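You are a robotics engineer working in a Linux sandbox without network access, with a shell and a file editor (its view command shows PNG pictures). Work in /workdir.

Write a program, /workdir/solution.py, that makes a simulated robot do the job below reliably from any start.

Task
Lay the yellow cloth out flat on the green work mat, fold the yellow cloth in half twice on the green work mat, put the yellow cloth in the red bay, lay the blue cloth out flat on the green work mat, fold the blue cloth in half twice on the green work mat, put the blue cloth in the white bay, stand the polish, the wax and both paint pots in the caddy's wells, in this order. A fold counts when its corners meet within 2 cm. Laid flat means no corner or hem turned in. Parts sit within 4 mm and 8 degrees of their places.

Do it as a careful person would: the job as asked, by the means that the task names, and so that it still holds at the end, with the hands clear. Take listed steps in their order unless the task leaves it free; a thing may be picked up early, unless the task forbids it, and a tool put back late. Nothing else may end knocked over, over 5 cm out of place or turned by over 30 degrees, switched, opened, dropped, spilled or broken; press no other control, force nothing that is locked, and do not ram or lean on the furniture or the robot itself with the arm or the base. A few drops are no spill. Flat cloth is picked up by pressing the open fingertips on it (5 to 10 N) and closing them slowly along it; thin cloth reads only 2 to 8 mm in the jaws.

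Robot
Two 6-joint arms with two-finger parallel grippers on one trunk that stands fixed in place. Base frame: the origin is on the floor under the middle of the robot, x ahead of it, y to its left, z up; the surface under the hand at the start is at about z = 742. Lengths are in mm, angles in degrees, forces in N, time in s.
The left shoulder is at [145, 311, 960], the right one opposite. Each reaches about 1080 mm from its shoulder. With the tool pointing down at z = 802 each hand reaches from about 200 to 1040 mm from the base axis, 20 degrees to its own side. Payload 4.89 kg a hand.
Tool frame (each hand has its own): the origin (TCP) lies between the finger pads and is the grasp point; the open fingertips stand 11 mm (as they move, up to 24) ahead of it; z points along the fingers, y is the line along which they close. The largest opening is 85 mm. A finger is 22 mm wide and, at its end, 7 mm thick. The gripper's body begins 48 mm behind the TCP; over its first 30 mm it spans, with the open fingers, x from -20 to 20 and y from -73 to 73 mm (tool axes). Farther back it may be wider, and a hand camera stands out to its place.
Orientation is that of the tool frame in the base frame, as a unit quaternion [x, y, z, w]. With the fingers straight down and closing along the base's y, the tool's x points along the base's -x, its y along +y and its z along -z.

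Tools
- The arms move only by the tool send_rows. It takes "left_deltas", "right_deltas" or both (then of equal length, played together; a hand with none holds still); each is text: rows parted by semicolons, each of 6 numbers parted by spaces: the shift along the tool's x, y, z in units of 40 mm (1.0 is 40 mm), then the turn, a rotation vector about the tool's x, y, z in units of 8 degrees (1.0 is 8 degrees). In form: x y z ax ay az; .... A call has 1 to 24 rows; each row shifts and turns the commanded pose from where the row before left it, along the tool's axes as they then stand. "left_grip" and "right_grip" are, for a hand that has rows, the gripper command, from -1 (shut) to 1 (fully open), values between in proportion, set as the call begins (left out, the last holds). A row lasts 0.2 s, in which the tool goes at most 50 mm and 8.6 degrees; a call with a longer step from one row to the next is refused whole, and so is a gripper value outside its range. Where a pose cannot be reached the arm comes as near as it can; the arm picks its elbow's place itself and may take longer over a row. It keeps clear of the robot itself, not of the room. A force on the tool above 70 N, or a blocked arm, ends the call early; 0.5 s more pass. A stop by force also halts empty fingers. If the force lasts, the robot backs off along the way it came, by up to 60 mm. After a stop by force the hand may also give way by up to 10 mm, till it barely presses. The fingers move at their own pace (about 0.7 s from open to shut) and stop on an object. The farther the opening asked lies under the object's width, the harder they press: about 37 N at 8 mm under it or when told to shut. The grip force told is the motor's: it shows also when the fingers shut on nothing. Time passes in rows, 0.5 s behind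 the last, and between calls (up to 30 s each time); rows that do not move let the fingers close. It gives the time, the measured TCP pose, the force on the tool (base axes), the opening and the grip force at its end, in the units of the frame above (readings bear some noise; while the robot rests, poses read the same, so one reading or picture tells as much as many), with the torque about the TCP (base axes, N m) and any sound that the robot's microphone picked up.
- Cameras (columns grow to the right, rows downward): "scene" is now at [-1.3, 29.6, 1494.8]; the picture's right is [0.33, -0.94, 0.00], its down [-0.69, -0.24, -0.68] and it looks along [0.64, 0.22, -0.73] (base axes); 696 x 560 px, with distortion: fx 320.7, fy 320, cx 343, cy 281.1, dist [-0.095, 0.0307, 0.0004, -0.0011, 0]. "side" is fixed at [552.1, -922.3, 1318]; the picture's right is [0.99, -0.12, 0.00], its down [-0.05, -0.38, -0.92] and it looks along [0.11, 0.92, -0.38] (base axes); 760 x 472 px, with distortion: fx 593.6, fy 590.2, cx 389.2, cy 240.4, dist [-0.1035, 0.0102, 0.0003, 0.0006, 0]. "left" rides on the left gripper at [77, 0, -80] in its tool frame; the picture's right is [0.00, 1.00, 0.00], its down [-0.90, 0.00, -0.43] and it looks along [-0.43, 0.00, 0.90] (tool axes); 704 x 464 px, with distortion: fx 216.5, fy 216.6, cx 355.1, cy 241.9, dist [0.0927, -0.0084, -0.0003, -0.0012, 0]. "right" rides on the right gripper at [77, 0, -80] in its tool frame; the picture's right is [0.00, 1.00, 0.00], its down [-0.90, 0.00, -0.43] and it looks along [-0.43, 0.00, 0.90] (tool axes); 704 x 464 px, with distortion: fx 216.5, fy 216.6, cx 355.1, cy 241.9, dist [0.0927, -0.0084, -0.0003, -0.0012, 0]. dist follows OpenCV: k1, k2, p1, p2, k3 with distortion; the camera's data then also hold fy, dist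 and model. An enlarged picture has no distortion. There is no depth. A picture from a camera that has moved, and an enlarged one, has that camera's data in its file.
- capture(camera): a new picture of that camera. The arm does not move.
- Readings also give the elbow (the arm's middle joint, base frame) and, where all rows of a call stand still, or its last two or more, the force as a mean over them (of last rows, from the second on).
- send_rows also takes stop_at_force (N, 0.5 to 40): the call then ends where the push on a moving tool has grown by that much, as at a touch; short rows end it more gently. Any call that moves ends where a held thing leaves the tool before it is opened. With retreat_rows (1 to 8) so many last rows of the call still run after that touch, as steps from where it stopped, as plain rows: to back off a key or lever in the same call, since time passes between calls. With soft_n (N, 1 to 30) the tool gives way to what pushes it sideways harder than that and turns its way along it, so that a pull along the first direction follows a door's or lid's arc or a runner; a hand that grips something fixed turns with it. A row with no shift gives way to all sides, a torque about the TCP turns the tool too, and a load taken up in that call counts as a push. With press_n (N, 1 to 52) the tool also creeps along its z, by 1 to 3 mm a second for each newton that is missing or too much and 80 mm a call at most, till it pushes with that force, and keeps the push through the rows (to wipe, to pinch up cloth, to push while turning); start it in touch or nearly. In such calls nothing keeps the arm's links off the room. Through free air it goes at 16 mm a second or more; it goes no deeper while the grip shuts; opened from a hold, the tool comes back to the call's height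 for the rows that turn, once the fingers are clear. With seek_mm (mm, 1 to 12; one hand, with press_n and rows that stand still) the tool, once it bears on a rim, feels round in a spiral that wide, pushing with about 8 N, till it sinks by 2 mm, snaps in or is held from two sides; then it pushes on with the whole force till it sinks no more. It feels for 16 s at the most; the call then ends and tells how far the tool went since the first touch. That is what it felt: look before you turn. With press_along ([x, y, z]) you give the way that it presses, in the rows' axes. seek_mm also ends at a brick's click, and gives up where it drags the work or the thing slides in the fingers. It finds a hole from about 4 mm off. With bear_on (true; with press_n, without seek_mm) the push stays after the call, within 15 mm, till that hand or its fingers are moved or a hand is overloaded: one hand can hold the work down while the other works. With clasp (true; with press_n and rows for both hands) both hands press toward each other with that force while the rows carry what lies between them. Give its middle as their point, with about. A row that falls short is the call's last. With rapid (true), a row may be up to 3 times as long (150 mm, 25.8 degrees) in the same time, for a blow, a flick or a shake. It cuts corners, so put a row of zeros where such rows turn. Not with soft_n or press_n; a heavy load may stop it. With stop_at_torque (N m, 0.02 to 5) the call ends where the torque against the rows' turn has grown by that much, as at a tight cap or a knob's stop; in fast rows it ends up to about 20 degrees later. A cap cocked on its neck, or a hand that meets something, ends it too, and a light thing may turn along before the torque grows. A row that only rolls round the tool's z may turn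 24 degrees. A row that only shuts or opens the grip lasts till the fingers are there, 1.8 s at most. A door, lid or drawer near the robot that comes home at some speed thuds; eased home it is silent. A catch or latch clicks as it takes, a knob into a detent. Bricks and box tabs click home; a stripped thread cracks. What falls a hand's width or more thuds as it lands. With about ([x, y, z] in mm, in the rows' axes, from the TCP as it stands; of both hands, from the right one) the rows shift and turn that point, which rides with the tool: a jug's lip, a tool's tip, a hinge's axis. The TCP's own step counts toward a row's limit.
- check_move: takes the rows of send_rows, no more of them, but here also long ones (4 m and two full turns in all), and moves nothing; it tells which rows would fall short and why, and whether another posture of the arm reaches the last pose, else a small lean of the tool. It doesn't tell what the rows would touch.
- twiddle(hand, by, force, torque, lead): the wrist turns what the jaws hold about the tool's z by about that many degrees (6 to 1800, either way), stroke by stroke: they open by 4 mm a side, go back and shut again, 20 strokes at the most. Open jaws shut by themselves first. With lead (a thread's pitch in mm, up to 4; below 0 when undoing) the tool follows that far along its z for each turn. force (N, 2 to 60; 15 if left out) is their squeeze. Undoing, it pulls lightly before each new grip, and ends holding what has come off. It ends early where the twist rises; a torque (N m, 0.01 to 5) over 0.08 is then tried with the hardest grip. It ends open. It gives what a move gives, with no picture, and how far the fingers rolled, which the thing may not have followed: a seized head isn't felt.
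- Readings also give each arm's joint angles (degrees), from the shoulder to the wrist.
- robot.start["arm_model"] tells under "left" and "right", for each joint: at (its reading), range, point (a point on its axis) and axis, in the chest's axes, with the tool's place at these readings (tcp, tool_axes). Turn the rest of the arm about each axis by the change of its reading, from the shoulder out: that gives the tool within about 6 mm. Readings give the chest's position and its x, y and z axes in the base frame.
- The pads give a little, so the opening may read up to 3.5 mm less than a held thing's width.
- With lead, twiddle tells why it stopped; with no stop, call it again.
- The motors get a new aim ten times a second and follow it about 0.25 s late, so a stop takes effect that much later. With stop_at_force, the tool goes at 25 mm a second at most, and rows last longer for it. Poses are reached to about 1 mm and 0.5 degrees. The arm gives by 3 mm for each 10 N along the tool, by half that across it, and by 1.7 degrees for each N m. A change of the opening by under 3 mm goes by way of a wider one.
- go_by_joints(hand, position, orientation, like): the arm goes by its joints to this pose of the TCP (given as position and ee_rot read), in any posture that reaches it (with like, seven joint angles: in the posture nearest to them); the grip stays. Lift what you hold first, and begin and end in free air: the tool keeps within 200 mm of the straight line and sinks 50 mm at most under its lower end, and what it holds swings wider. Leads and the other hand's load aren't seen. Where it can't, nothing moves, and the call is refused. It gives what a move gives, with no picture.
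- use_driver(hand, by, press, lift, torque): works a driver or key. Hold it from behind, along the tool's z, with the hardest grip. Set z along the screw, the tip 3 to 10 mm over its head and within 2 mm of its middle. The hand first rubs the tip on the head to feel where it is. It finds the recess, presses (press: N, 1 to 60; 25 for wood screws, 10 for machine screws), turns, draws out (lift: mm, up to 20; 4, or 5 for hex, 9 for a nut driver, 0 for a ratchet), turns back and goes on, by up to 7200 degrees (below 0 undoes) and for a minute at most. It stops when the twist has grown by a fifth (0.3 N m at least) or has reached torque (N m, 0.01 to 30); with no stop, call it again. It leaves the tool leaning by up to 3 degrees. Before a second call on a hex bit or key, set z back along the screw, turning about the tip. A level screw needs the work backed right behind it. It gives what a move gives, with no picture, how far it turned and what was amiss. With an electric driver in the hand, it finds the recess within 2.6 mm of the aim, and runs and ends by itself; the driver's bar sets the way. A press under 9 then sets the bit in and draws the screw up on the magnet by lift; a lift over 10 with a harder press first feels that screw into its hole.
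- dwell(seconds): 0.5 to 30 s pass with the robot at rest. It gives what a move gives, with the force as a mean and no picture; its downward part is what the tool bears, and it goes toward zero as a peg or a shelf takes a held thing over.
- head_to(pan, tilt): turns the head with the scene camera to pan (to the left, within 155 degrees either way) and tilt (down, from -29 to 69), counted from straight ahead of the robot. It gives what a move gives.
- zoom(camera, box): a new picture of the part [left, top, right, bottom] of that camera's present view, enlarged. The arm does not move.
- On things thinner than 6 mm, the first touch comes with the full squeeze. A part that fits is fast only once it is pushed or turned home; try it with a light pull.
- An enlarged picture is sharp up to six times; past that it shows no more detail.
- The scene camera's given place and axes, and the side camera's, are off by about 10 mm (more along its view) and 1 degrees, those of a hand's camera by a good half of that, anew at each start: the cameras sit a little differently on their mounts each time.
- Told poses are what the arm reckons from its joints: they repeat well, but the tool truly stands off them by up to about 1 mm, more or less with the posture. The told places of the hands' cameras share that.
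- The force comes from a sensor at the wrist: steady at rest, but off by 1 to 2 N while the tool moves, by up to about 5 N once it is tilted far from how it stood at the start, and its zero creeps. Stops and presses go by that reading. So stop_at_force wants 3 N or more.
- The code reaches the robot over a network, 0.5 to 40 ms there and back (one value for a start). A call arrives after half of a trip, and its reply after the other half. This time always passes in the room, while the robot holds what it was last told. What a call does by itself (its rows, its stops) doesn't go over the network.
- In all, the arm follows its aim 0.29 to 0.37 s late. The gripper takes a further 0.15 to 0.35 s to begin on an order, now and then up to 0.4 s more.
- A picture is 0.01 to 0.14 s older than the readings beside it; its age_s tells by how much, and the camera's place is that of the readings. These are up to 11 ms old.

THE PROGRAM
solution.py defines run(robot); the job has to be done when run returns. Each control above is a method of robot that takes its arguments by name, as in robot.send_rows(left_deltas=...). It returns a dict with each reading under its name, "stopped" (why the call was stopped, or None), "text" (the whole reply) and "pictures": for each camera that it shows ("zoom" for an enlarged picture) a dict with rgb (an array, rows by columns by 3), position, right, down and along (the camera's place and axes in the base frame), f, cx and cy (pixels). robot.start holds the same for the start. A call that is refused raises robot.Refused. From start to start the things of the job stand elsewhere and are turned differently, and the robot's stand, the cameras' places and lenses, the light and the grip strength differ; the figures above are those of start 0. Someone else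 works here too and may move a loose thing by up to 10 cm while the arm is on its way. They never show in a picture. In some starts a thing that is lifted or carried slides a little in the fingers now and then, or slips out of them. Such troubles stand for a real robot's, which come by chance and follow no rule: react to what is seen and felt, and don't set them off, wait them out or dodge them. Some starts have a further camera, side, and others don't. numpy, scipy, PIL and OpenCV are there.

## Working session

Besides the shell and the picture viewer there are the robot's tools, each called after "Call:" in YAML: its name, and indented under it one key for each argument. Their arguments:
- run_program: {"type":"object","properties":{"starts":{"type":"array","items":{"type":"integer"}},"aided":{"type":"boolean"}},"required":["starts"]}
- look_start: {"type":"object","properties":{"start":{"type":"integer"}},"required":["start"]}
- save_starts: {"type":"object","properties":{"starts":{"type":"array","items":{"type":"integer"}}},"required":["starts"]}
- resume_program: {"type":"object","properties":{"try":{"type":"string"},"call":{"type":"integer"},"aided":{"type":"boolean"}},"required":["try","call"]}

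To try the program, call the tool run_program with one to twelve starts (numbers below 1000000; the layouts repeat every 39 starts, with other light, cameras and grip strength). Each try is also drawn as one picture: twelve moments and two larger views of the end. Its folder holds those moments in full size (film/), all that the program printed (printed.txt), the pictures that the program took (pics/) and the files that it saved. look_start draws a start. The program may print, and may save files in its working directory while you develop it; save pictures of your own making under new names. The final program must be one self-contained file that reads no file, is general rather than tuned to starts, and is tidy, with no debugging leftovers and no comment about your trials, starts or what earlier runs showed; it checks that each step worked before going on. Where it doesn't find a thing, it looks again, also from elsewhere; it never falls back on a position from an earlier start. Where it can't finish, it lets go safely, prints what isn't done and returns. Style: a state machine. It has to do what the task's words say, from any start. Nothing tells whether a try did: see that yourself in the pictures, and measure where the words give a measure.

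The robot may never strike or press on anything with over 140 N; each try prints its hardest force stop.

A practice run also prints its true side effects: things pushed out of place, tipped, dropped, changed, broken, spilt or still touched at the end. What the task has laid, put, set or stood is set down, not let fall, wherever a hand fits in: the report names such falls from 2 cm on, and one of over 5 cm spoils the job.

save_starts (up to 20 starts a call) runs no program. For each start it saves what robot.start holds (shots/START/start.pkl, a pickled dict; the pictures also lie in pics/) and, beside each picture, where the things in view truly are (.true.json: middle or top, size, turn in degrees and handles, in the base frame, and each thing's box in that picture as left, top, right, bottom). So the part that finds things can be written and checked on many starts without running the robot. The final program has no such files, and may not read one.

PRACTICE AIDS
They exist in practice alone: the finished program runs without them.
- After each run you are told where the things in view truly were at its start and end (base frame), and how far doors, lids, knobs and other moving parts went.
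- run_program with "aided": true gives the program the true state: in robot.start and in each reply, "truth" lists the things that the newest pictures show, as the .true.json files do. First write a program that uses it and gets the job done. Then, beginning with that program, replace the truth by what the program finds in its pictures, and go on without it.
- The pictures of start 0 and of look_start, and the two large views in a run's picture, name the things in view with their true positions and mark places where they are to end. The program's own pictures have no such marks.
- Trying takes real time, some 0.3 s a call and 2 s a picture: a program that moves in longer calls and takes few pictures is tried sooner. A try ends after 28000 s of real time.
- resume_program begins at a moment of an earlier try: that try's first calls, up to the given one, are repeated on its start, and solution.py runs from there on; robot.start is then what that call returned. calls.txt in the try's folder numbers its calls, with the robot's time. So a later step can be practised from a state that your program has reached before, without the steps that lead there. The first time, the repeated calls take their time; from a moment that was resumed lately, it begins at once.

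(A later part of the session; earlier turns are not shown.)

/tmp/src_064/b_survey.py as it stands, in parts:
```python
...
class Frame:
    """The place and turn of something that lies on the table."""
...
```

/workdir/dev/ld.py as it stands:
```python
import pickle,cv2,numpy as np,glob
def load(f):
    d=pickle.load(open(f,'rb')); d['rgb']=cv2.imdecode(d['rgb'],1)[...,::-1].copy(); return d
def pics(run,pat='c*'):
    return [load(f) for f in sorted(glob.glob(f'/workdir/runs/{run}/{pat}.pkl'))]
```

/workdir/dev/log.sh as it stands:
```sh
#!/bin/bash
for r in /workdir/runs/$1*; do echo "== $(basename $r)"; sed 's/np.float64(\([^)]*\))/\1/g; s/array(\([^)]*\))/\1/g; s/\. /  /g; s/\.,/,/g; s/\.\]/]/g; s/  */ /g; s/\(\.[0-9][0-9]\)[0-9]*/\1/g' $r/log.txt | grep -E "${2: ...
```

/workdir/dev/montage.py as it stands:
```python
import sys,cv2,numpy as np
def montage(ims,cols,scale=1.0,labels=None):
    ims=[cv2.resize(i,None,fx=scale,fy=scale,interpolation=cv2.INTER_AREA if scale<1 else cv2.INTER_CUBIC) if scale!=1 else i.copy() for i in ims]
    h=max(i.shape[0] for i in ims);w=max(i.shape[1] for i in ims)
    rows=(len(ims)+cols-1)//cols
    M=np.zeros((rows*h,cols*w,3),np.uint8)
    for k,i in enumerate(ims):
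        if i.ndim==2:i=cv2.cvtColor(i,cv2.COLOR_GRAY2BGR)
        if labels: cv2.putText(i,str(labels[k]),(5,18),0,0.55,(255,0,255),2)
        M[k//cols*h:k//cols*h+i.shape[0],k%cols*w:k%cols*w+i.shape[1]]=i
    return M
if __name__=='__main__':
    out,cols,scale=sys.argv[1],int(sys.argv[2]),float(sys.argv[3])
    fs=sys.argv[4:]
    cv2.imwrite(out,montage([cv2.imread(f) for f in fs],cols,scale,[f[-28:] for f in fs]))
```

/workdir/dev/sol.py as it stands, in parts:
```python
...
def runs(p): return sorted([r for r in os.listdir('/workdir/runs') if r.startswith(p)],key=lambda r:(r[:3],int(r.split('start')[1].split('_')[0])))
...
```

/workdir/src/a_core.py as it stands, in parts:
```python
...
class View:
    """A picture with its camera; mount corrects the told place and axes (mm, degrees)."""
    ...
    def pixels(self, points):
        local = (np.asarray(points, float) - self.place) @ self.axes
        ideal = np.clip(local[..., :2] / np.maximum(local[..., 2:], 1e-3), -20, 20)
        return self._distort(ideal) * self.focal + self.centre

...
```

```bash
cd /workdir; cat src/b_survey.py src/c_things.py src/d_outline.py
```

```text
# ---------------------------------------------------------------- colours

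HUES = {"red": (-18, 18, 0.45), "yellow": (38, 80, 0.5), "green": (100, 168, 0.14),
        "teal": (165, 200, 0.3), "blue": (184, 228, 0.34)}       # from, to, least saturation
MAT_COLOUR = np.array([0.74, 1.0, 0.86])


def colour_mask(rgb, colour, strictness=1.0):
    hue, saturation, value = cv2.split(cv2.cvtColor(rgb.astype(np.float32), cv2.COLOR_RGB2HSV))
    low, high, least = HUES[colour]
    return ((hue - low) % 360 < high - low) & (saturation > least * strictness) & (value > 25)


def balanced(rgb):
    """The picture without its colour cast, judged by the mat."""
    mat = rgb[colour_mask(rgb, "green")]
    if len(mat) < 2000:
        return rgb.astype(np.float32)
    seen = np.median(mat, axis=0)
    return (rgb * (MAT_COLOUR * seen[1] / seen)).astype(np.float32)


def grid(centre, half, pitch):
    """Plane points round a centre: rows go along x, columns along y."""
    half = np.broadcast_to(half, 2)
    axes = [c + pitch * np.arange(-int(h / pitch), int(h / pitch) + 1) for c, h in zip(centre, half)]
    return np.stack(np.meshgrid(*axes, indexing="ij"), axis=-1)


def largest_patch(mask):
    count, labels, stats, _ = cv2.connectedComponentsWithStats(mask.astype(np.uint8))
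    return labels == 1 + stats[1:, cv2.CC_STAT_AREA].argmax() if count > 1 else labels > 0


def peak(profiles):
    """Each row's highest value and its place, to a fraction of a sample."""
    at = np.clip(profiles.argmax(axis=1), 1, profiles.shape[1] - 2)
    a, b, c = (profiles[np.arange(len(profiles)), at + k] for k in (-1, 0, 1))
    return b, at + np.clip((c - a) / 2 / np.maximum(2 * b - a - c, 1e-9), -1, 1)


# ---------------------------------------------------------------- the mat

class Frame:
    """The place and turn of something that lies on the table."""

    def __init__(self, centre, yaw=0.0):
        self.centre, self.yaw = np.array(centre, float), float(yaw)

    def at(self, offsets):
        return self.centre + turned(offsets, self.yaw)

    def offsets(self, points):
        return turned(np.asarray(points, float) - self.centre, -self.yaw)


def find_mat(view):
    """The mat's rough place, from a picture of the whole table."""
    pitch = 5.0
    points = grid([700, 100], [650, 900], pitch)
    top = view.sample(at_height(points, 0))
    found = (colour_mask(top, "green") | colour_mask(top, "red")).astype(np.float32)
    cover = cv2.blur(found, tuple((2 * MAT_HALF[::-1] / pitch).astype(int)),
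                     borderType=cv2.BORDER_CONSTANT)
    if cover.max() < 0.4:
        return None
    return Frame(points[cover > 0.99 * cover.max()].mean(axis=0))


def mat_edge_pixels(view, mat, reach):
    """Pixels on the mat's edges, each with its edge's outward normal in the mat's frame."""
    steps = np.linspace(-reach - 8, reach + 8, int(2 * reach + 17))
    pixels, normals = [], []
    for normal in np.array([[1.0, 0], [-1, 0], [0, 1]]):
        along = np.linspace(-0.96, 0.96, 60)[:, None] * across(normal)
        lines = ((normal + along) * MAT_HALF)[:, None] + steps[:, None] * normal
        points = at_height(mat.at(lines), 0)
        rgb = view.sample(points).astype(np.float32)
        green = cv2.GaussianBlur(rgb[..., 1] - (rgb[..., 0] + rgb[..., 2]) / 2, (9, 1), 1.5)
        at = np.clip(peak(-np.gradient(green, axis=1))[1], 7, len(steps) - 8)
        rows, inner, outer = np.arange(len(at)), at.astype(int) - 6, at.astype(int) + 7
        is_mat, shown = colour_mask(rgb, "green"), view.shows(points)
        good = (is_mat[rows, inner] & ~is_mat[rows, outer] & shown[rows, inner] & shown[rows, outer]
                & (np.abs(steps[0] + at) < reach))
        edge = lines[:, 0] + at[:, None] * normal
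        pixels.append(view.pixels(at_height(mat.at(edge[good]), 0)))
        normals.append(np.tile(normal, (good.sum(), 1)))
    return np.concatenate(pixels), np.concatenate(normals)


def calibrate(pictures, mat):
    """Fits the hand camera's mount and the mat's frame to the mat's edges in several pictures.

    Returns both, and the share of the edge points that agree with them.
    """
    fit = np.r_[np.zeros(6), mat.centre, mat.yaw]
    for reach in (60, 25, 8, 5):
        edges = [mat_edge_pixels(View(p, fit[:6]), Frame(fit[6:8], fit[8]), reach) for p in pictures]

        def misses(x):
            frame = Frame(x[6:8], x[8])
            gaps = [((frame.offsets(View(p, x[:6]).ground(pixels)) - normals * MAT_HALF)
                     * normals).sum(axis=1) for p, (pixels, normals) in zip(pictures, edges)]
            return np.concatenate(gaps + [x[:3] / 4, x[3:6] / 0.5])

        fit = least_squares(misses, fit, loss="soft_l1" if reach > 10 else "cauchy",
                            f_scale=reach / 10).x
    agreeing = np.abs(misses(fit)) < 1.5
    return fit[:6], Frame(fit[6:8], fit[8]), agreeing.sum() / max(len(agreeing), 200)


# ---------------------------------------------------------------- the caddy and its supplies

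Kind = namedtuple("Kind", "name radius height lid grip band band_height")
POLISH = Kind("polish", 16.5, 88.0, 9.7, 30.0, "blue", 35.0)
WAX = Kind("wax", 22.0, 36.0, 22.0, 20.0, "green", 14.0)
POT = Kind("paint pot", 12.5, 40.0, 11.4, 20.0, "teal", 24.0)

CADDY_OFFSET = np.array([13.0, -192.0])         # where it usually stands in the mat's frame
CADDY_HALF = np.array([202.0, 88.0])
CADDY_TOP, CADDY_FLOOR = 20.0, 4.0
BAYS = {"yellow": np.array([-114.0, 0.0]), "blue": np.array([114.0, 0.0])}
BAY_HALF = 83.0
WELLS = ((POLISH, 58.5), (WAX, -56.3), (POT, -13.8), (POT, 19.1))


def ring_score(image, radius):
    """For each pixel, how well the image's edges follow a circle round it (1 at best)."""
    level = np.log(cv2.GaussianBlur(image.astype(np.float32), (0, 0), 0.8) + 20)
    slope = cv2.Sobel(level, -1, 1, 0) + 1j * cv2.Sobel(level, -1, 0, 1)
    field = (slope ** 2).sum(axis=-1) / ((np.abs(slope) ** 2).sum(axis=-1) + 0.25)
    span = np.arange(-int(radius) - 3, int(radius) + 4)
    spot = span + 1j * span[:, None]
    ring = np.exp(-0.5 * (np.abs(spot) - radius) ** 2)
    kernel = ring / ring.sum() * np.exp(2j * np.angle(spot))
    return sum(cv2.filter2D(part(field).astype(np.float32), -1, part(kernel).astype(np.float32))
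               for part in (np.real, np.imag))


def disc_mean(values, radius):
    disc = cv2.getStructuringElement(cv2.MORPH_ELLIPSE, (2 * int(radius) + 1,) * 2)
    return cv2.filter2D(values.astype(np.float32), -1, disc / disc.sum())


def supply_score(view, kind, points, pitch):
    """How well the picture fits such a thing standing at each point, and where it can tell."""
    tops = at_height(points, kind.height)
    top = view.sample(tops)
    _, saturation, value = cv2.split(cv2.cvtColor(top.astype(np.float32), cv2.COLOR_RGB2HSV))
    if kind.name == POLISH.name:
        lid_like = value < 55
    else:
        lid_like = (saturation < 0.3) & ~colour_mask(top, "green") & (value > 50)
    score = np.maximum(ring_score(top, kind.lid / pitch), 0) * disc_mean(lid_like, 0.85 * kind.lid / pitch)
    toward = view.place[:2] - points
    distance = np.linalg.norm(toward, axis=-1, keepdims=True) + 1e-6
    side = view.sample(at_height(points + kind.radius * toward / distance, kind.band_height))
    banded = disc_mean(colour_mask(side, kind.band), 2 / pitch)
    aslant = np.clip(((distance[..., 0] - kind.radius) / (view.place[2] - MAT_Z) - 0.12) / 0.15, 0, 1)
    score *= 1 - 0.55 * aslant * (1 - np.minimum(2 * banded, 1))
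    return score, disc_mean(view.shows(tops), kind.lid / pitch + 2) > 0.99


def summit(score, points, pitch):
    """The place of a score's highest hill."""
    near = np.linalg.norm(points - points.reshape(-1, 2)[score.argmax()], axis=-1) < 4 * pitch
    weight = np.maximum(score - 0.8 * score.max(), 0) * near
    return (points * weight[..., None]).sum(axis=(0, 1)) / weight.sum()


def find_supply(views, kind, centre, half, pitch, taken=()):
    """Where near the centre a thing of that kind stands, outside the taken (place, radius) discs."""
    points = grid(centre, np.add(half, kind.lid + 5), pitch)
    scores, shown = map(np.array, zip(*(supply_score(v, kind, points, pitch) for v in views)))
    score = (scores * shown).sum(axis=0) / np.maximum(shown.sum(axis=0), min(len(views), 2))
    for place, radius in taken:
        score[np.linalg.norm(points - place, axis=-1) < radius + 0.6 * kind.radius] = 0
    return summit(score, points, pitch) if score.max() > 0.25 else None


def find_well(view, kind, near, half):
    """The mouth of the empty well for that kind."""
    pitch = 0.5
    points = grid(near, half + kind.radius + 5, pitch)
    score = ring_score(view.sample(at_height(points, CADDY_TOP - 1)), (kind.radius + 1) / pitch)
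    score[np.linalg.norm(points - near, axis=-1) > half] = 0
    return summit(score, points, pitch) if score.max() > 0.2 else None


def caddy_by_wells(view, near):
    """The frame of the caddy by its two large wells, while they are empty."""
    wells = [find_well(view, kind, near.at([0, y]), 15) for kind, y in WELLS[:2]]
    if wells[0] is None or wells[1] is None:
        return None
    yaw = bearing(wells[0] - wells[1]) - 90
    caddy = Frame(wells[0] - turned([0, WELLS[0][1]], yaw), yaw)
    return caddy if norm(caddy.at([0, WELLS[1][1]]) - wells[1]) < 4 else None


def find_caddy(view, near):
    """The frame of the caddy: roughly by the red bay, then by the wells."""
    points = grid(near.at(BAYS["yellow"]), 220, 2.0)
    red = colour_mask(view.sample(at_height(points, CADDY_TOP / 2)), "red")
    red = cv2.morphologyEx(red.astype(np.uint8), cv2.MORPH_OPEN, np.ones((3, 3))) > 0
    bay = largest_patch(disc_mean(red, 25) > 0.01) & red
    if bay.sum() < 300:
        return caddy_by_wells(view, near)
    centre, _, angle = cv2.minAreaRect(points[bay].astype(np.float32))
    yaw = near.yaw + wrap(angle - near.yaw, 90)
    return caddy_by_wells(view, Frame(centre - turned(BAYS["yellow"], yaw), yaw)) or caddy_by_wells(view, near)


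# ---------------------------------------------------------------- a cloth's outline

SIDE = 250.0
Vertex = namedtuple("Vertex", "index place inward angle corner")


def ramp(value, zero, one):
    return float(np.clip((value - zero) / (one - zero), 0, 1))


def cloth_rim(view, colour, centre, half, caddy, height=2.0):
    """The rim of the largest patch of that colour: anticlockwise, a point to each mm."""
    points = grid(centre, half, 1.0)
    top = cv2.GaussianBlur(view.sample(at_height(points, height), balanced(view.rgb)), (0, 0), 0.8)
    over_caddy = (np.abs(caddy.offsets(points)) < CADDY_HALF + 12).all(axis=-1)
    mask = colour_mask(top, colour, np.where(over_caddy, 1.0, 0.55)).astype(np.uint8)
    mask = cv2.morphologyEx(cv2.medianBlur(mask, 3), cv2.MORPH_CLOSE, np.ones((3, 3)))
    mask = largest_patch(mask)
    if mask.sum() < 3000:
        return None
    contour = cv2.findContours(mask.astype(np.uint8), cv2.RETR_EXTERNAL, cv2.CHAIN_APPROX_NONE)[0][0]
    rim = gaussian_filter1d(points[contour[:, 0, 1], contour[:, 0, 0]], 1.0, axis=0, mode="wrap")
    if cv2.contourArea(rim.astype(np.float32), oriented=True) < 0:
        rim = rim[::-1]
    run = np.r_[0, np.cumsum(np.linalg.norm(np.diff(rim, axis=0), axis=1))]
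    return np.column_stack([np.interp(np.arange(run[-1]), run, column) for column in rim.T])


def unevenness(view, frame, half):
    """The contrast of the strongest hem or crease that crosses a rectangle."""
    top = view.sample(at_height(frame.at(grid([0, 0], half, 0.5)), 8)).astype(np.float32)
    level = np.log(top.sum(axis=-1) + 10)
    return float(np.percentile(np.abs(cv2.GaussianBlur(level, (0, 0), 1.2) - cv2.GaussianBlur(level, (0, 0), 4)), 99.3))


class Outline:
    """What a cloth's rim, seen from above, tells about how it lies."""

    def __init__(self, rim):
        self.rim = rim
        self.contour = rim.astype(np.float32)
        self.open = cv2.contourArea(self.contour) / SIDE ** 2
        centre, size, angle = cv2.minAreaRect(self.contour)
        self.frame = Frame(centre, wrap(angle, 90))
        self.half = np.abs(self.frame.offsets(rim)).max(axis=0)
        self.vertices = self._vertices()
        self.corners = self._corners()
        self.sides = np.linalg.norm(np.roll(self.corners, -1, axis=0) - self.corners, axis=1)
        self.gaps = np.array([max(-self.depth(corner), 0) for corner in self.corners])

    def _chords(self, near, far):
        def ahead(by):
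            return np.roll(self.rim, -by, axis=0) @ [1, 1j]
        return ahead(-near) - ahead(-far), ahead(far) - ahead(near)

    def _turning(self, near, far):
        before, after = self._chords(near, far)
        return np.angle(after / before, deg=True)

    def _vertices(self):
        """The rim's points, each with how much it looks like one of the cloth's own corners."""
        turning, fine, wide = self._turning(0, 12), self._turning(1, 7), self._turning(4, 24)
        before, after = self._chords(3, 20)
        vertices = []
        for i in np.flatnonzero((turning > 24) & (turning == maximum_filter1d(turning, 29, mode="wrap"))):
            inward = 1j * (before[i] / abs(before[i]) + after[i] / abs(after[i]))
            corner = ramp(fine[i], 50, 75) * ramp(wide[i], 55, 78) * (0.4 + 0.6 * ramp(wide[i], 135, 108))
            vertices.append(Vertex(i, self.rim[i], unit([inward.real, inward.imag]), 180 - wide[i], corner))
        return vertices

    def depth(self, point):
        """How far inside the rim a point lies."""
        return cv2.pointPolygonTest(self.contour, (float(point[0]), float(point[1])), True)

    def waviness(self, a, b):
        """How far the rim between two vertices strays from the straight line, on its straighter side."""
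        gaps = np.roll(gap_to_segment(self.rim, a.place, b.place), -a.index)
        return min(part.max() for part in np.split(gaps, [(b.index - a.index) % len(gaps)]))

    def gap(self, point):
        return float(np.linalg.norm(self.rim - point, axis=1).min())

    def crossing(self, point, direction):
        """The rim's point next to a point, on the line through it in that direction."""
        offsets = np.abs(turned(self.rim - point, -bearing(direction)))
        return self.rim[(offsets @ [1, 8]).argmin()]

    def _corners(self):
        """Where the hems of a four-sided cloth meet or would meet, anticlockwise from the near right."""
        corners = self.frame.at(SQUARE * self.half)
        for corner in corners:
            rim = np.roll(self.rim, -np.linalg.norm(self.rim - corner, axis=1).argmin(), axis=0)
            skip = int(min(8 + 1.5 * self.gap(corner), len(rim) / 12))
            span = len(rim) // 12
            (a, p), (b, q) = (cv2.fitLine(hem.astype(np.float32), cv2.DIST_L1, 0, 0.01, 0.01).reshape(2, 2)
                              for hem in (rim[skip:skip + span], rim[-skip - span:-skip]))
            if abs(across(a) @ b) > 0.8:
                corner[:] = p + a * ((q - p) @ across(b)) / (a @ across(b))
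        return corners
```

```bash
cd /workdir; cat src/e_bench.py; cat dev/story.py dev/tagged.py dev/squares.py dev/ed.py
```

```text
# ---------------------------------------------------------------- the bench and its supplies

class Supply:
    def __init__(self, kind, well_y):
        self.kind, self.well_y = kind, well_y
        self.place = None
        self.stowed = False


class Bench:
    """Knows where the mat, the caddy and the supplies are, and handles the supplies."""

    def __init__(self, arms):
        self.arms = arms
        self.eye = Eye(arms)
        self.mat = self.caddy = None
        self.supplies = [Supply(kind, y) for kind, y in WELLS]

    def vantage(self, xy, height, yaw=0.0):
        p = self.arms.leaned(LEFT, pose(xy, height, yaw))
        if p is None:
            raise Setback("no place to look from")
        return p

    def aside(self):
        """Where the right hand waits, out of the left one's way and sight."""
        return pose([430, self.mat.centre[1] - 420], 200, 50)

    def room_at(self, place):
        """Whether fingers can work there: on the table, clear of the caddy's walls and of the supplies."""
        offsets = self.caddy.offsets(place)
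        in_bay = min(np.abs(offsets - bay).max() for bay in BAYS.values()) < BAY_HALF - 35
        return (self.mat.offsets(place)[0] > 15 - MAT_HALF[0]
                and (in_bay or (np.abs(offsets) - CADDY_HALF).max() > 35)
                and all(norm(s.place - place) > s.kind.radius + 55 for s in self.loose()))

    def free_depth(self):
        """How far behind its middle the mat is free of supplies."""
        return min((self.mat.offsets(s.place)[0] - s.kind.radius for s in self.loose()), default=260.0)

    def overviews(self):
        views = []
        for offset, height, yaw in (((30, 120), 320, 0), ((20, 90), 320, 75), ((120, 140), 220, 0),
                                    ((20, 40), 320, -75), ((0, -130), 200, -90)):
            self.arms.travel({LEFT: self.vantage(self.mat.at(offset), height, yaw), RIGHT: RIGHT_REST}, 85)
            views.append(self.eye.whole())
        return views

    def survey(self):
        """Finds the mat, calibrates the camera on it, and finds the caddy and the supplies."""
        robot = self.arms.robot
        self.mat = find_mat(View(robot.capture(camera="scene")["pictures"]["scene"]))
        for pan in (15, 40, -15):
            if self.mat is None:
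                self.arms.travel({RIGHT: RIGHT_REST})
                robot.head_to(pan=pan, tilt=50)
                self.mat = find_mat(View(robot.capture(camera="scene")["pictures"]["scene"]))
        if self.mat is None:
            raise Setback("the mat is not to be seen")
        pictures = [view.picture for view in self.overviews()]
        self.eye.mount, self.mat, agreement = calibrate(pictures, self.mat)
        if agreement < 0.7:
            raise Setback("the pictures of the mat disagree")
        self.arms.wall_y = self.mat.centre[1] + WALL_OFFSET
        views = [View(picture, self.eye.mount) for picture in pictures]
        self.locate_caddy(views[::-1], Frame(self.mat.at(CADDY_OFFSET), self.mat.yaw))
        self.locate_supplies(views)

    def locate_caddy(self, views, near):
        for view in views:
            caddy = find_caddy(view, near)
            if caddy is not None:
                self.caddy = caddy
                return
        raise Setback("the caddy is not to be seen")

    def check_caddy(self):
        """Finds the caddy anew, in case it has been moved."""
        def views():
            for offset, height in (((50, 50), 130), ((-20, 90), 220), ((60, 120), 280)):
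                self.arms.travel({LEFT: self.vantage(self.caddy.at(offset), height), RIGHT: self.aside()}, 85)
                yield self.eye.whole()

        self.locate_caddy(views(), self.caddy)

    def loose(self):
        """The supplies that are known to stand outside the caddy."""
        return [s for s in self.supplies if not s.stowed and s.place is not None]

    def locate_supplies(self, views):
        taken = [(self.caddy.at([0, y]), 35) for _, y in WELLS]
        for supply in self.supplies:
            if not supply.stowed:
                supply.place = find_supply(views, supply.kind, self.mat.at([90, 150]), (310, 300), 1.5, taken)
                if supply.place is not None:
                    taken.append((supply.place, supply.kind.radius))

    def level(self, xy):
        """The height of the surface there: the caddy's floor, the mat or the table."""
        if (np.abs(self.caddy.offsets(xy)) < CADDY_HALF).all():
            return CADDY_FLOOR
        return 0.0 if (np.abs(self.mat.offsets(xy)) < MAT_HALF).all() else -2.0

    def sight(self, kind, near, yaw, half=25):
        """Looks closely for such a thing standing near a place."""
        foot = self.level(near)
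        top = foot + kind.height
        self.arms.travel({LEFT: self.vantage(near, top + 80, yaw)}, 85)
        view = self.eye.enlarged(near, half + kind.lid + 12, top)
        lifted = kind._replace(height=top, band_height=kind.band_height + foot)
        return find_supply([view], lifted, near, half, 0.7)

    def grips(self, supply, goal=None):
        """The pose to take a supply with most room for the fingers, and the same at the goal."""
        others = [s for s in self.loose() if s is not supply]
        choices = []
        for yaw in range(-120, 91, 15):
            ends = [pose(xy, self.level(xy) + supply.kind.grip + lift, yaw)
                    for lift in (0, 55) for xy in (supply.place, supply.place if goal is None else goal)]
            ends = self.arms.pitched(LEFT, ends, 24)
            if ends is None:
                continue
            jaws = supply.place + np.outer([-1, 1], heading(yaw + 90)) * (supply.kind.radius + 28)
            gaps = [gap_to_segment(s.place, *jaws) - s.kind.radius for s in others]
            gaps.extend((np.abs(self.caddy.offsets(jaws)) - CADDY_HALF).max(axis=1))
            choices.append((min(gaps + [35]) - 0.6 * abs(ends[0][4]) - 0.02 * abs(yaw), ends[:2]))
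        return max(choices, key=lambda choice: choice[0])[1] if choices else None

    def take(self, supply, goal=None):
        """Grips a supply where a last look finds it; returns the poses that grips() gives."""
        kind = supply.kind
        ends = self.grips(supply, goal)
        if ends is None:
            raise Setback(f"the {kind.name} is out of reach")
        supply.place = self.sight(kind, supply.place, ends[0][3])
        if supply.place is None:
            raise Setback(f"the {kind.name} is no longer where it was")
        grip = np.r_[supply.place, ends[0][2:]]
        self.arms.move(LEFT, raised(grip, kind.height - kind.grip + 10), opening=2 * kind.radius + 22)
        if self.arms.feel(LEFT, grip, 5, 5):
            raise Setback(f"the fingers met something beside the {kind.name}")
        self.arms.stay([LEFT], 2, opening=2 * kind.radius - 10)
        if not self.holds(kind):
            raise Setback(f"the fingers missed the {kind.name}")
        return grip, ends[1]

    def holds(self, kind):
        return abs(self.arms.width(LEFT) + 1 - 2 * kind.radius) < 4

    def carry_height(self, supply, start, goal):
        """How high a supply's foot must be to pass over what stands along a straight way."""
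        tops = [s.kind.height for s in self.loose() if s is not supply
                and gap_to_segment(s.place, start, goal) < s.kind.radius + supply.kind.radius + 24]
        way = np.linspace(start, goal, 30)
        if (np.abs(self.caddy.offsets(way)) < CADDY_HALF + supply.kind.radius + 15).all(axis=1).any():
            tops.append(CADDY_TOP + 14)
        return max(tops, default=0) + 8

    def let_go(self, kind):
        self.arms.stay([LEFT], 2, opening=2 * kind.radius + 14)
        self.arms.move(LEFT, raised(self.arms.pose(LEFT), kind.height - kind.grip + 12), step=20)

    def put_down(self):
        """Stands a supply that is still in the fingers on a free part of the mat."""
        kind = next((kind for kind, _ in WELLS if self.holds(kind)), None)
        if kind is None or self.arms.readings["left_grip_force"] < 3:
            return
        held = self.arms.aims[LEFT]
        spot = max(self.mat.at(grid([-40, 40], 80, 80).reshape(-1, 2)),
                   key=lambda p: min([norm(s.place - p) for s in self.loose()] + [100]) - 0.01 * norm(p - held[:2]))
        goal = pose(spot, kind.grip - 12, *held[3:])
        self.arms.travel({LEFT: raised(goal, CLEAR)})
        self.arms.move(LEFT, raised(goal, 30), step=20)
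        self.arms.feel(LEFT, goal, 2, 4)
        self.let_go(kind)
        for supply in self.supplies:
            supply.place = None

    def in_the_way(self):
        return [s for s in self.loose() if self.mat.offsets(s.place)[0] - s.kind.radius < WORK_FAR]

    def set_down(self, supply, offsets):
        """Stands a supply at the first of these places on the mat that is free and in reach."""
        spot = next((p for p in self.mat.at(offsets)
                     if all(norm(s.place - p) > 72 for s in self.loose() if s is not supply)
                     and self.arms.pitched(LEFT, [pose(p, 80)], 16) and self.grips(supply, p)), None)
        if spot is None:
            raise Setback(f"no room for the {supply.kind.name}")
        grip, goal = self.take(supply, spot)
        lift = self.carry_height(supply, supply.place, spot)
        supply.place = None
        self.arms.follow([{LEFT: raised(grip, lift), "step": 20}, {LEFT: raised(goal, lift)},
                          {LEFT: raised(goal, 5), "step": 20}], step=30)
        self.arms.feel(LEFT, raised(goal, -1), 2, 4)
        at = self.arms.pose(LEFT)
        self.let_go(supply.kind)
        supply.place = self.sight(supply.kind, spot, goal[3])
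        if supply.place is None:
            raise Setback(f"the {supply.kind.name} does not stand where it was put")
        aside = turned(supply.place - at[:2], -goal[3])
        DBG('  e', aside, goal[3:5])
        if norm(aside) < 4:
            self.eye.mount[0] -= 0.4 * aside[1]

    def park(self, supply):
        """Stands a supply behind the part of the mat that the cloths need."""
        def cost(offset):
            spot = self.mat.at(offset)
            return 2 * self.carry_height(supply, supply.place, spot) + 0.1 * norm(spot - supply.place) - offset[0]

        self.set_down(supply, sorted(itertools.product((275, 255, 240, 225), range(-130, 191, 80)), key=cost))

    def stow(self, supply):
        """Stands a supply in its well."""
        arms, kind, yaw = self.arms, supply.kind, self.caddy.yaw + 90
        lane = 75 if arms.reaches(LEFT, pose(self.caddy.at([90, supply.well_y]), 50, yaw)) else -75
        gate = self.caddy.at([lane, CADDY_HALF[1] + 70])
        upright = self.grips(supply)
        if upright is None or upright[0][4]:
            self.set_down(supply, self.mat.offsets(gate) + [[0, 0], [0, 80], [-lane, 0], [-lane, 80]])
        well = self.caddy.at([0, supply.well_y])
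        arms.travel({LEFT: self.vantage(well, CADDY_TOP + 80, yaw)}, 85)
        well = find_well(self.eye.enlarged(well, 45, CADDY_TOP), kind, well, 12)
        if well is None:
            raise Setback(f"the well for the {kind.name} is not to be seen")
        self.caddy.centre += well - self.caddy.at([0, supply.well_y])
        grip = self.take(supply)[0]
        ahead = (grip - arms.pose(LEFT))[:2] @ heading(grip[3])
        low = kind.grip + self.carry_height(supply, grip[:2], gate)
        high = max(low, kind.grip + CADDY_TOP + 20)
        supply.place = None
        arms.follow([{LEFT: pose(grip, low, grip[3]), "step": 20}, {LEFT: pose(gate, low, grip[3])},
                     {LEFT: pose(gate, low, yaw)}, {LEFT: pose(gate, high, yaw)},
                     {LEFT: pose(self.caddy.at([lane, supply.well_y]), high, yaw)},
                     {LEFT: pose(well, high, yaw)}], step=35)
        self.insert(kind, pose(well - ahead * heading(yaw), kind.grip + CADDY_FLOOR, yaw))
        self.let_go(kind)
        seen = self.sight(kind, well, yaw, 6)
        DBG('  seen', None if seen is None else seen - well)
        if seen is None or norm(seen - well) > 4:
            raise Setback(f"the {kind.name} does not stand in its well")
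        supply.stowed = True

    def insert(self, kind, seated):
        """Lowers the held supply into a well, trying places round about while it meets the rim."""
        tries = [(1.8 * (i + j % 2 / 2), 1.5 * j) for i in range(-4, 5) for j in range(-1, 2)]
        for offset in sorted(tries, key=lambda o: np.hypot(o[0], 1.5 * o[1])):
            goal = shifted(seated, turned(offset, seated[3]))
            self.arms.move(LEFT, raised(goal, CADDY_TOP + 3), step=10)
            self.arms.feel(LEFT, goal, 2.5, 5)
            DBG('  ins', self.arms.pose(LEFT) - seated, self.arms.force(LEFT))
            if self.arms.pose(LEFT)[2] < seated[2] + 9:
                return
            self.arms.move(LEFT, raised(self.arms.pose(LEFT), 4), step=10, rest=0)
        raise Setback(f"the {kind.name} does not go into its well")
exec(open('/workdir/dev/sol.py').read())
import re
# story.py cols scale run:lo-hi ...
ims=[];lab=[]; cols,scale=int(sys.argv[1]),float(sys.argv[2]); H=int(os.environ.get('HALF',175))
for a in sys.argv[3:]:
    r,rg=a.split(':'); lo,hi=map(int,rg.split('-'))
    st=pickle.load(open(f'/workdir/runs/{r}/state.pk','rb'))
    P=[(int(l.split()[0]),np.array(re.search(r'-> \[([^\]]*)\]',l)[1].split(),float)) for l in open(f'/workdir/runs/{r}/trace.txt') if "grip': -1" in l]
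    L=[(int(f[-13:-9]),f) for f in sorted(glob.glob(f'/workdir/runs/{r}/c*zoom.pkl')) if pickle.load(open(f,'rb'))['tag'].startswith('look')]
    for (c,f),(c2,_) in zip(L,L[1:]+[(9999,0)]):
        if not lo<=c<=hi: continue
        d=load(f); col=d['tag'].split()[1]; t=d['truth'].get(col+' cloth'); v=View(d,st[0])
        rim=cloth_rim(v,col,v.ground(v.size/2),330,Frame(st[3],st[4]))
        if rim is None: continue
        g=grid((rim.max(0)+rim.min(0))/2,H,1/scale); im=v.sample(at_height(g,2))[...,::-1].copy()
        Q=lambda q:(int(round((q[1]-g[0,0,1])*scale)),int(round((q[0]-g[0,0,0])*scale)))
        for i,q in enumerate(t['own_corners'] if t else []):
            q=Q(v.ground(v.pixels(np.array(q,float)),2)); cv2.circle(im,q,2,(255,0,255),-1); cv2.putText(im,str(i),(q[0]+4,q[1]-3),0,.45,(255,0,255),1)
        for n,p in P:
            if c<n<c2 and p[2]<15: cv2.circle(im,Q(p),int(11*scale),(0,0,255),1)
        ims.append(im); lab.append(f"s{r.split('start')[1]} c{c} {t['lies_open'] if t else ''}")
cv2.imwrite('/tmp/m.png',montage(ims,cols,1,lab)); print(len(ims))
exec(open('/workdir/dev/sol.py').read())
r,cols,scale=sys.argv[1],int(sys.argv[2]),float(sys.argv[3]); lo,hi=(int(sys.argv[4]),int(sys.argv[5])) if len(sys.argv)>4 else (3,9999)
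ims=[];lab=[]
for f in sorted(glob.glob(f'/workdir/runs/{r}*/c*.pkl')):
    d=load(f); c=int(f.split('/c')[-1][:4])
    if lo<=c<=hi and (len(sys.argv)<7 or d['tag'].startswith(sys.argv[6])): ims.append(d['rgb'][...,::-1]); lab.append(f"c{c} {d['tag']}")
cv2.imwrite('/tmp/m.png',montage(ims,cols,scale,lab)); print(len(ims))
exec(open('/workdir/dev/sol.py').read())
import re
ims=[];lab=[]
for r in [r for p in sys.argv[1].split(',') for r in ([p] if os.path.isdir('/workdir/runs/'+p) else runs(p))]:
    st=pickle.load(open(f'/workdir/runs/{r}/state.pk','rb')); K=Frame(st[3],st[4])
    for l in open(f'/workdir/runs/{r}/log.txt'):
        if re.search('check_square >|check_bay >',l):
            c=int(l[1:].split()[0]); d=load(f'/workdir/runs/{r}/c{c:04d}_zoom.pkl'); col='blue' if 'blue' in d['tag'] else 'yellow'; t=d['truth'].get(col+' cloth'); v=View(d,st[0]); im=np.ascontiguousarray(d['rgb'][...,::-1])
            if t:
                C=np.array(t['own_corners']); print(r,c,np.c_[K.offsets(C[:,:2]),C[:,2]-742].round().astype(int).tolist())
                for i,p in enumerate(v.pixels(C)): cv2.circle(im,tuple(p.astype(int).tolist()),3,(255,0,255),1)
            ims.append(im); lab.append(f"{r[4:]} c{c}")
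cv2.imwrite('/tmp/m.png',montage(ims,int(sys.argv[2]),float(sys.argv[3]),lab))
def sub(f,a,b,n=1):
    f='/workdir/src/'+f if not f.startswith('/') else f
    s=open(f).read(); assert a in s,(f,a); open(f,'w').write(s.replace(a,b,n))
def between(f,a,b,new):
    f='/workdir/src/'+f if not f.startswith('/') else f
    s=open(f).read(); i=s.index(a); j=s.index(b,i+1) if b else len(s); open(f,'w').write(s[:i]+new+s[j:])
```

```bash
cd /workdir; dev/log.sh 073 'strip|check_square|check_bay|flat|loop' 200
```

```text
== 073_start1
[166 303s] strip [ 65 66 63 321 -62 314] [255 125] [10 4 2] T [ 9 14] [ 32 77 20 46 79 21 63 319 1 65 310 1]
[278 548s] strip [ 77 63 76 318 -47 313] [255 123] [5 7 0] T [ 9 21] [ 72 313 1 77 306 2 76 62 20 74 78 34]
== 073_start12
== 073_start22
[170 328s] strip [ 64 60 80 315 -45 315] [256 125] [9 4 3] T [ 5 29] [ 81 309 2 79 313 1 36 75 14 62 62 16]
[617 1275s] strip [ 74 58 76 315 -47 314] [257 124] [7 5 1] T [17 57] [ 73 63 22 25 94 16 74 310 5 68 301 18]
== 073_start37
[164 328s] strip [ 75 59 84 310 -44 315] [251 128] [4 5 1] T [4 9] [ 79 310 1 75 65 27 71 58 23 81 306 1]
[168 340s] flat -198 60 76 2.0 18
[177 363s] Y check_square > put_away 0.27 [135 133 125 129] [2 3 3 5] u3.7 T 0.27 [11 1 16 4 12 15]
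[190 386s] loop 774 -3.65 8.4 8.1
[196 402s] Y check_bay > check_bay 0.25 [117 129 137 131] [ 8 0 12 2] u3.8 T 0.26 [ 2 19 16 1 17 3]
== 073_start5
[175 357s] strip [ 76 72 78 316 -48 315] [244 125] [0 3 1] T [3 4] [ 80 72 30 77 313 1 76 317 1 78 74 29]
[179 364s] flat 15 61 89 2.0 30
[187 385s] Y check_square > put_away 0.26 [133 131 131 131] [ 2 4 4 10] u3.5 T 0.26 [11 4 9 5 10 8]
[201 409s] loop 703 -4.73 11.0 3.6
[207 425s] Y check_bay > check_bay 0.25 [125 125 123 127] [1 1 2 2] u3.1 T 0.26 [7 2 4 5 5 4]
[291 611s] strip [ 75 62 81 316 -48 312] [253 129] [8 4 2] T [15 39] [ 34 79 19 71 66 21 80 314 1 75 300 1]
[295 618s] flat 15 60 79 1.7 29
[303 638s] B check_square > trail 0.27 [130 140 129 126] [1 7 5 4] u3.3 T 0.26 [21 5 19 23 20 24]
== 073_start7
[256 529s] strip [122 70 122 313 -4 316] [243 127] [1 1 1] T [ 4 14] [121 314 3 113 74 27 119 76 39 118 311 4]
[260 541s] flat -190 107 87 2.0 29
[268 562s] Y check_square > put_away 0.27 [134 134 134 131] [ 2 3 12 6] u2.8 T 0.26 [ 8 8 16 4 13 11]
[280 582s] loop 582 -2.33 6.0 3.6
[286 599s] Y check_bay > check_bay 0.25 [123 123 127 130] [3 0 6 3] u3.0 T 0.26 [10 8 8 3 8 8]
[360 754s] strip [126 66 126 314 -2 314] [248 128] [6 2 1] T [5 5] [125 313 1 120 65 22 120 62 18 122 309 1]
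[364 765s] flat -190 111 83 2.0 33
[372 787s] B check_square > put_away 0.27 [133 131 126 126] [2 3 3 3] u2.9 T 0.26 [ 9 5 10 4 8 11]
[383 804s] loop 579 -1.80 9.5 9.9
[389 820s] B check_bay > check_bay 0.27 [125 143 145 122] [ 1 2 20 2] u4.0 T 0.27 [ 8 33 26 4 27 7]
[556 1180s] strip [119 64 122 315 -5 315] [251 127] [3 3 1] T [ 1 28] [115 67 30 121 313 3 121 313 2 89 70 21]
[560 1191s] flat -190 104 81 2.3 27
[568 1213s] B check_square > trail 0.27 [133 140 125 129] [2 4 9 2] u2.8 T 0.26 [25 1 30 24 25 29]
```

```bash
cd /workdir; cat dev/sol.py | head -40; cat > dev/strips.py <<'E'
exec(open('/workdir/dev/sol.py').read())
import re
ims=[];lab=[]
for r in [r for p in sys.argv[1].split(',') for r in ([p] if os.path.isdir('/workdir/runs/'+p) else runs(p))]:
    st=pickle.load(open(f'/workdir/runs/{r}/state.pk','rb')); K=Frame(st[3],st[4])
    for l in open(f'/workdir/runs/{r}/log.txt'):
        if re.search(' strip ',l):
            c=int(l[1:].split()[0]); d=load(f'/workdir/runs/{r}/c{c:04d}_zoom.pkl'); col='blue' if 'blue' in d['tag'] else 'yellow'; t=d['truth'].get(col+' cloth'); v=View(d,st[0]); im=np.ascontiguousarray(d['rgb'][...,::-1])
            if t:
                C=np.array(t['own_corners'])
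                for i,p in enumerate(v.pixels(C)): cv2.circle(im,tuple(p.astype(int).tolist()),3,(255,0,255),1); cv2.putText(im,str(i),tuple((p+[4,-4]).astype(int).tolist()),0,.6,(255,0,255),1)
            ims.append(im); lab.append(f"{r[4:]} c{c}")
cv2.imwrite('/tmp/m.png',montage(ims,int(sys.argv[2]),float(sys.argv[3]),lab)); print(ims[0].shape)
E
python3 dev/strips.py 073 4 0.7
```

```text
import glob,sys
sys.path.insert(0,'/workdir/dev')
exec(''.join(open(f).read() for f in sorted(glob.glob('/workdir/src/*.py'))))
from ld import *
from montage import montage
import os,pickle,json,time
np.set_printoptions(suppress=True, precision=1, linewidth=200)
def runs(p): return sorted([r for r in os.listdir('/workdir/runs') if r.startswith(p)],key=lambda r:(r[:3],int(r.split('start')[1].split('_')[0])))
def truth0(n):
    T={};pots=[]
    for f in glob.glob(f'/workdir/shots/{n%39}/pics/*.true.json'):
        J=json.load(open(f)); J=J if isinstance(J,list) else J.get('things',J)
        for t in J:
            T[t['name']]=t
            if t['name']=='paint pot' and t['centre'] not in [p['centre'] for p in pots]: pots.append(t)
    T['pots']=pots
    return T
def draw_outline(view,colour,centre,half=230,truth=None,scale=1.0,height=2.0):
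    g=grid(centre,half,1/scale); im=view.sample(at_height(g,height))[...,::-1].copy()
    P=lambda q:(int(round((q[1]-g[0,0,1])*scale)),int(round((q[0]-g[0,0,0])*scale)))
    rim=cloth_rim(view,colour,centre,half+60,Frame(np.add(truth['green work mat']['top'][:2],CADDY_OFFSET)),height); o=None
    if rim is not None:
        o=Outline(rim)
        for v in o.vertices:
            cv2.line(im,P(v.place-3*v.inward),P(v.place-12*v.inward),(0,0,255),1)
            cv2.putText(im,f'{v.corner*9.9:.0f}',P(v.place-20*v.inward+[4,-5]),0,.4,(255,255,255),1)
    if truth:
        for c in truth[colour+' cloth']['own_corners']: cv2.circle(im,P(c),4,(255,0,255),1)
    return im,o
(461, 704, 3)
```

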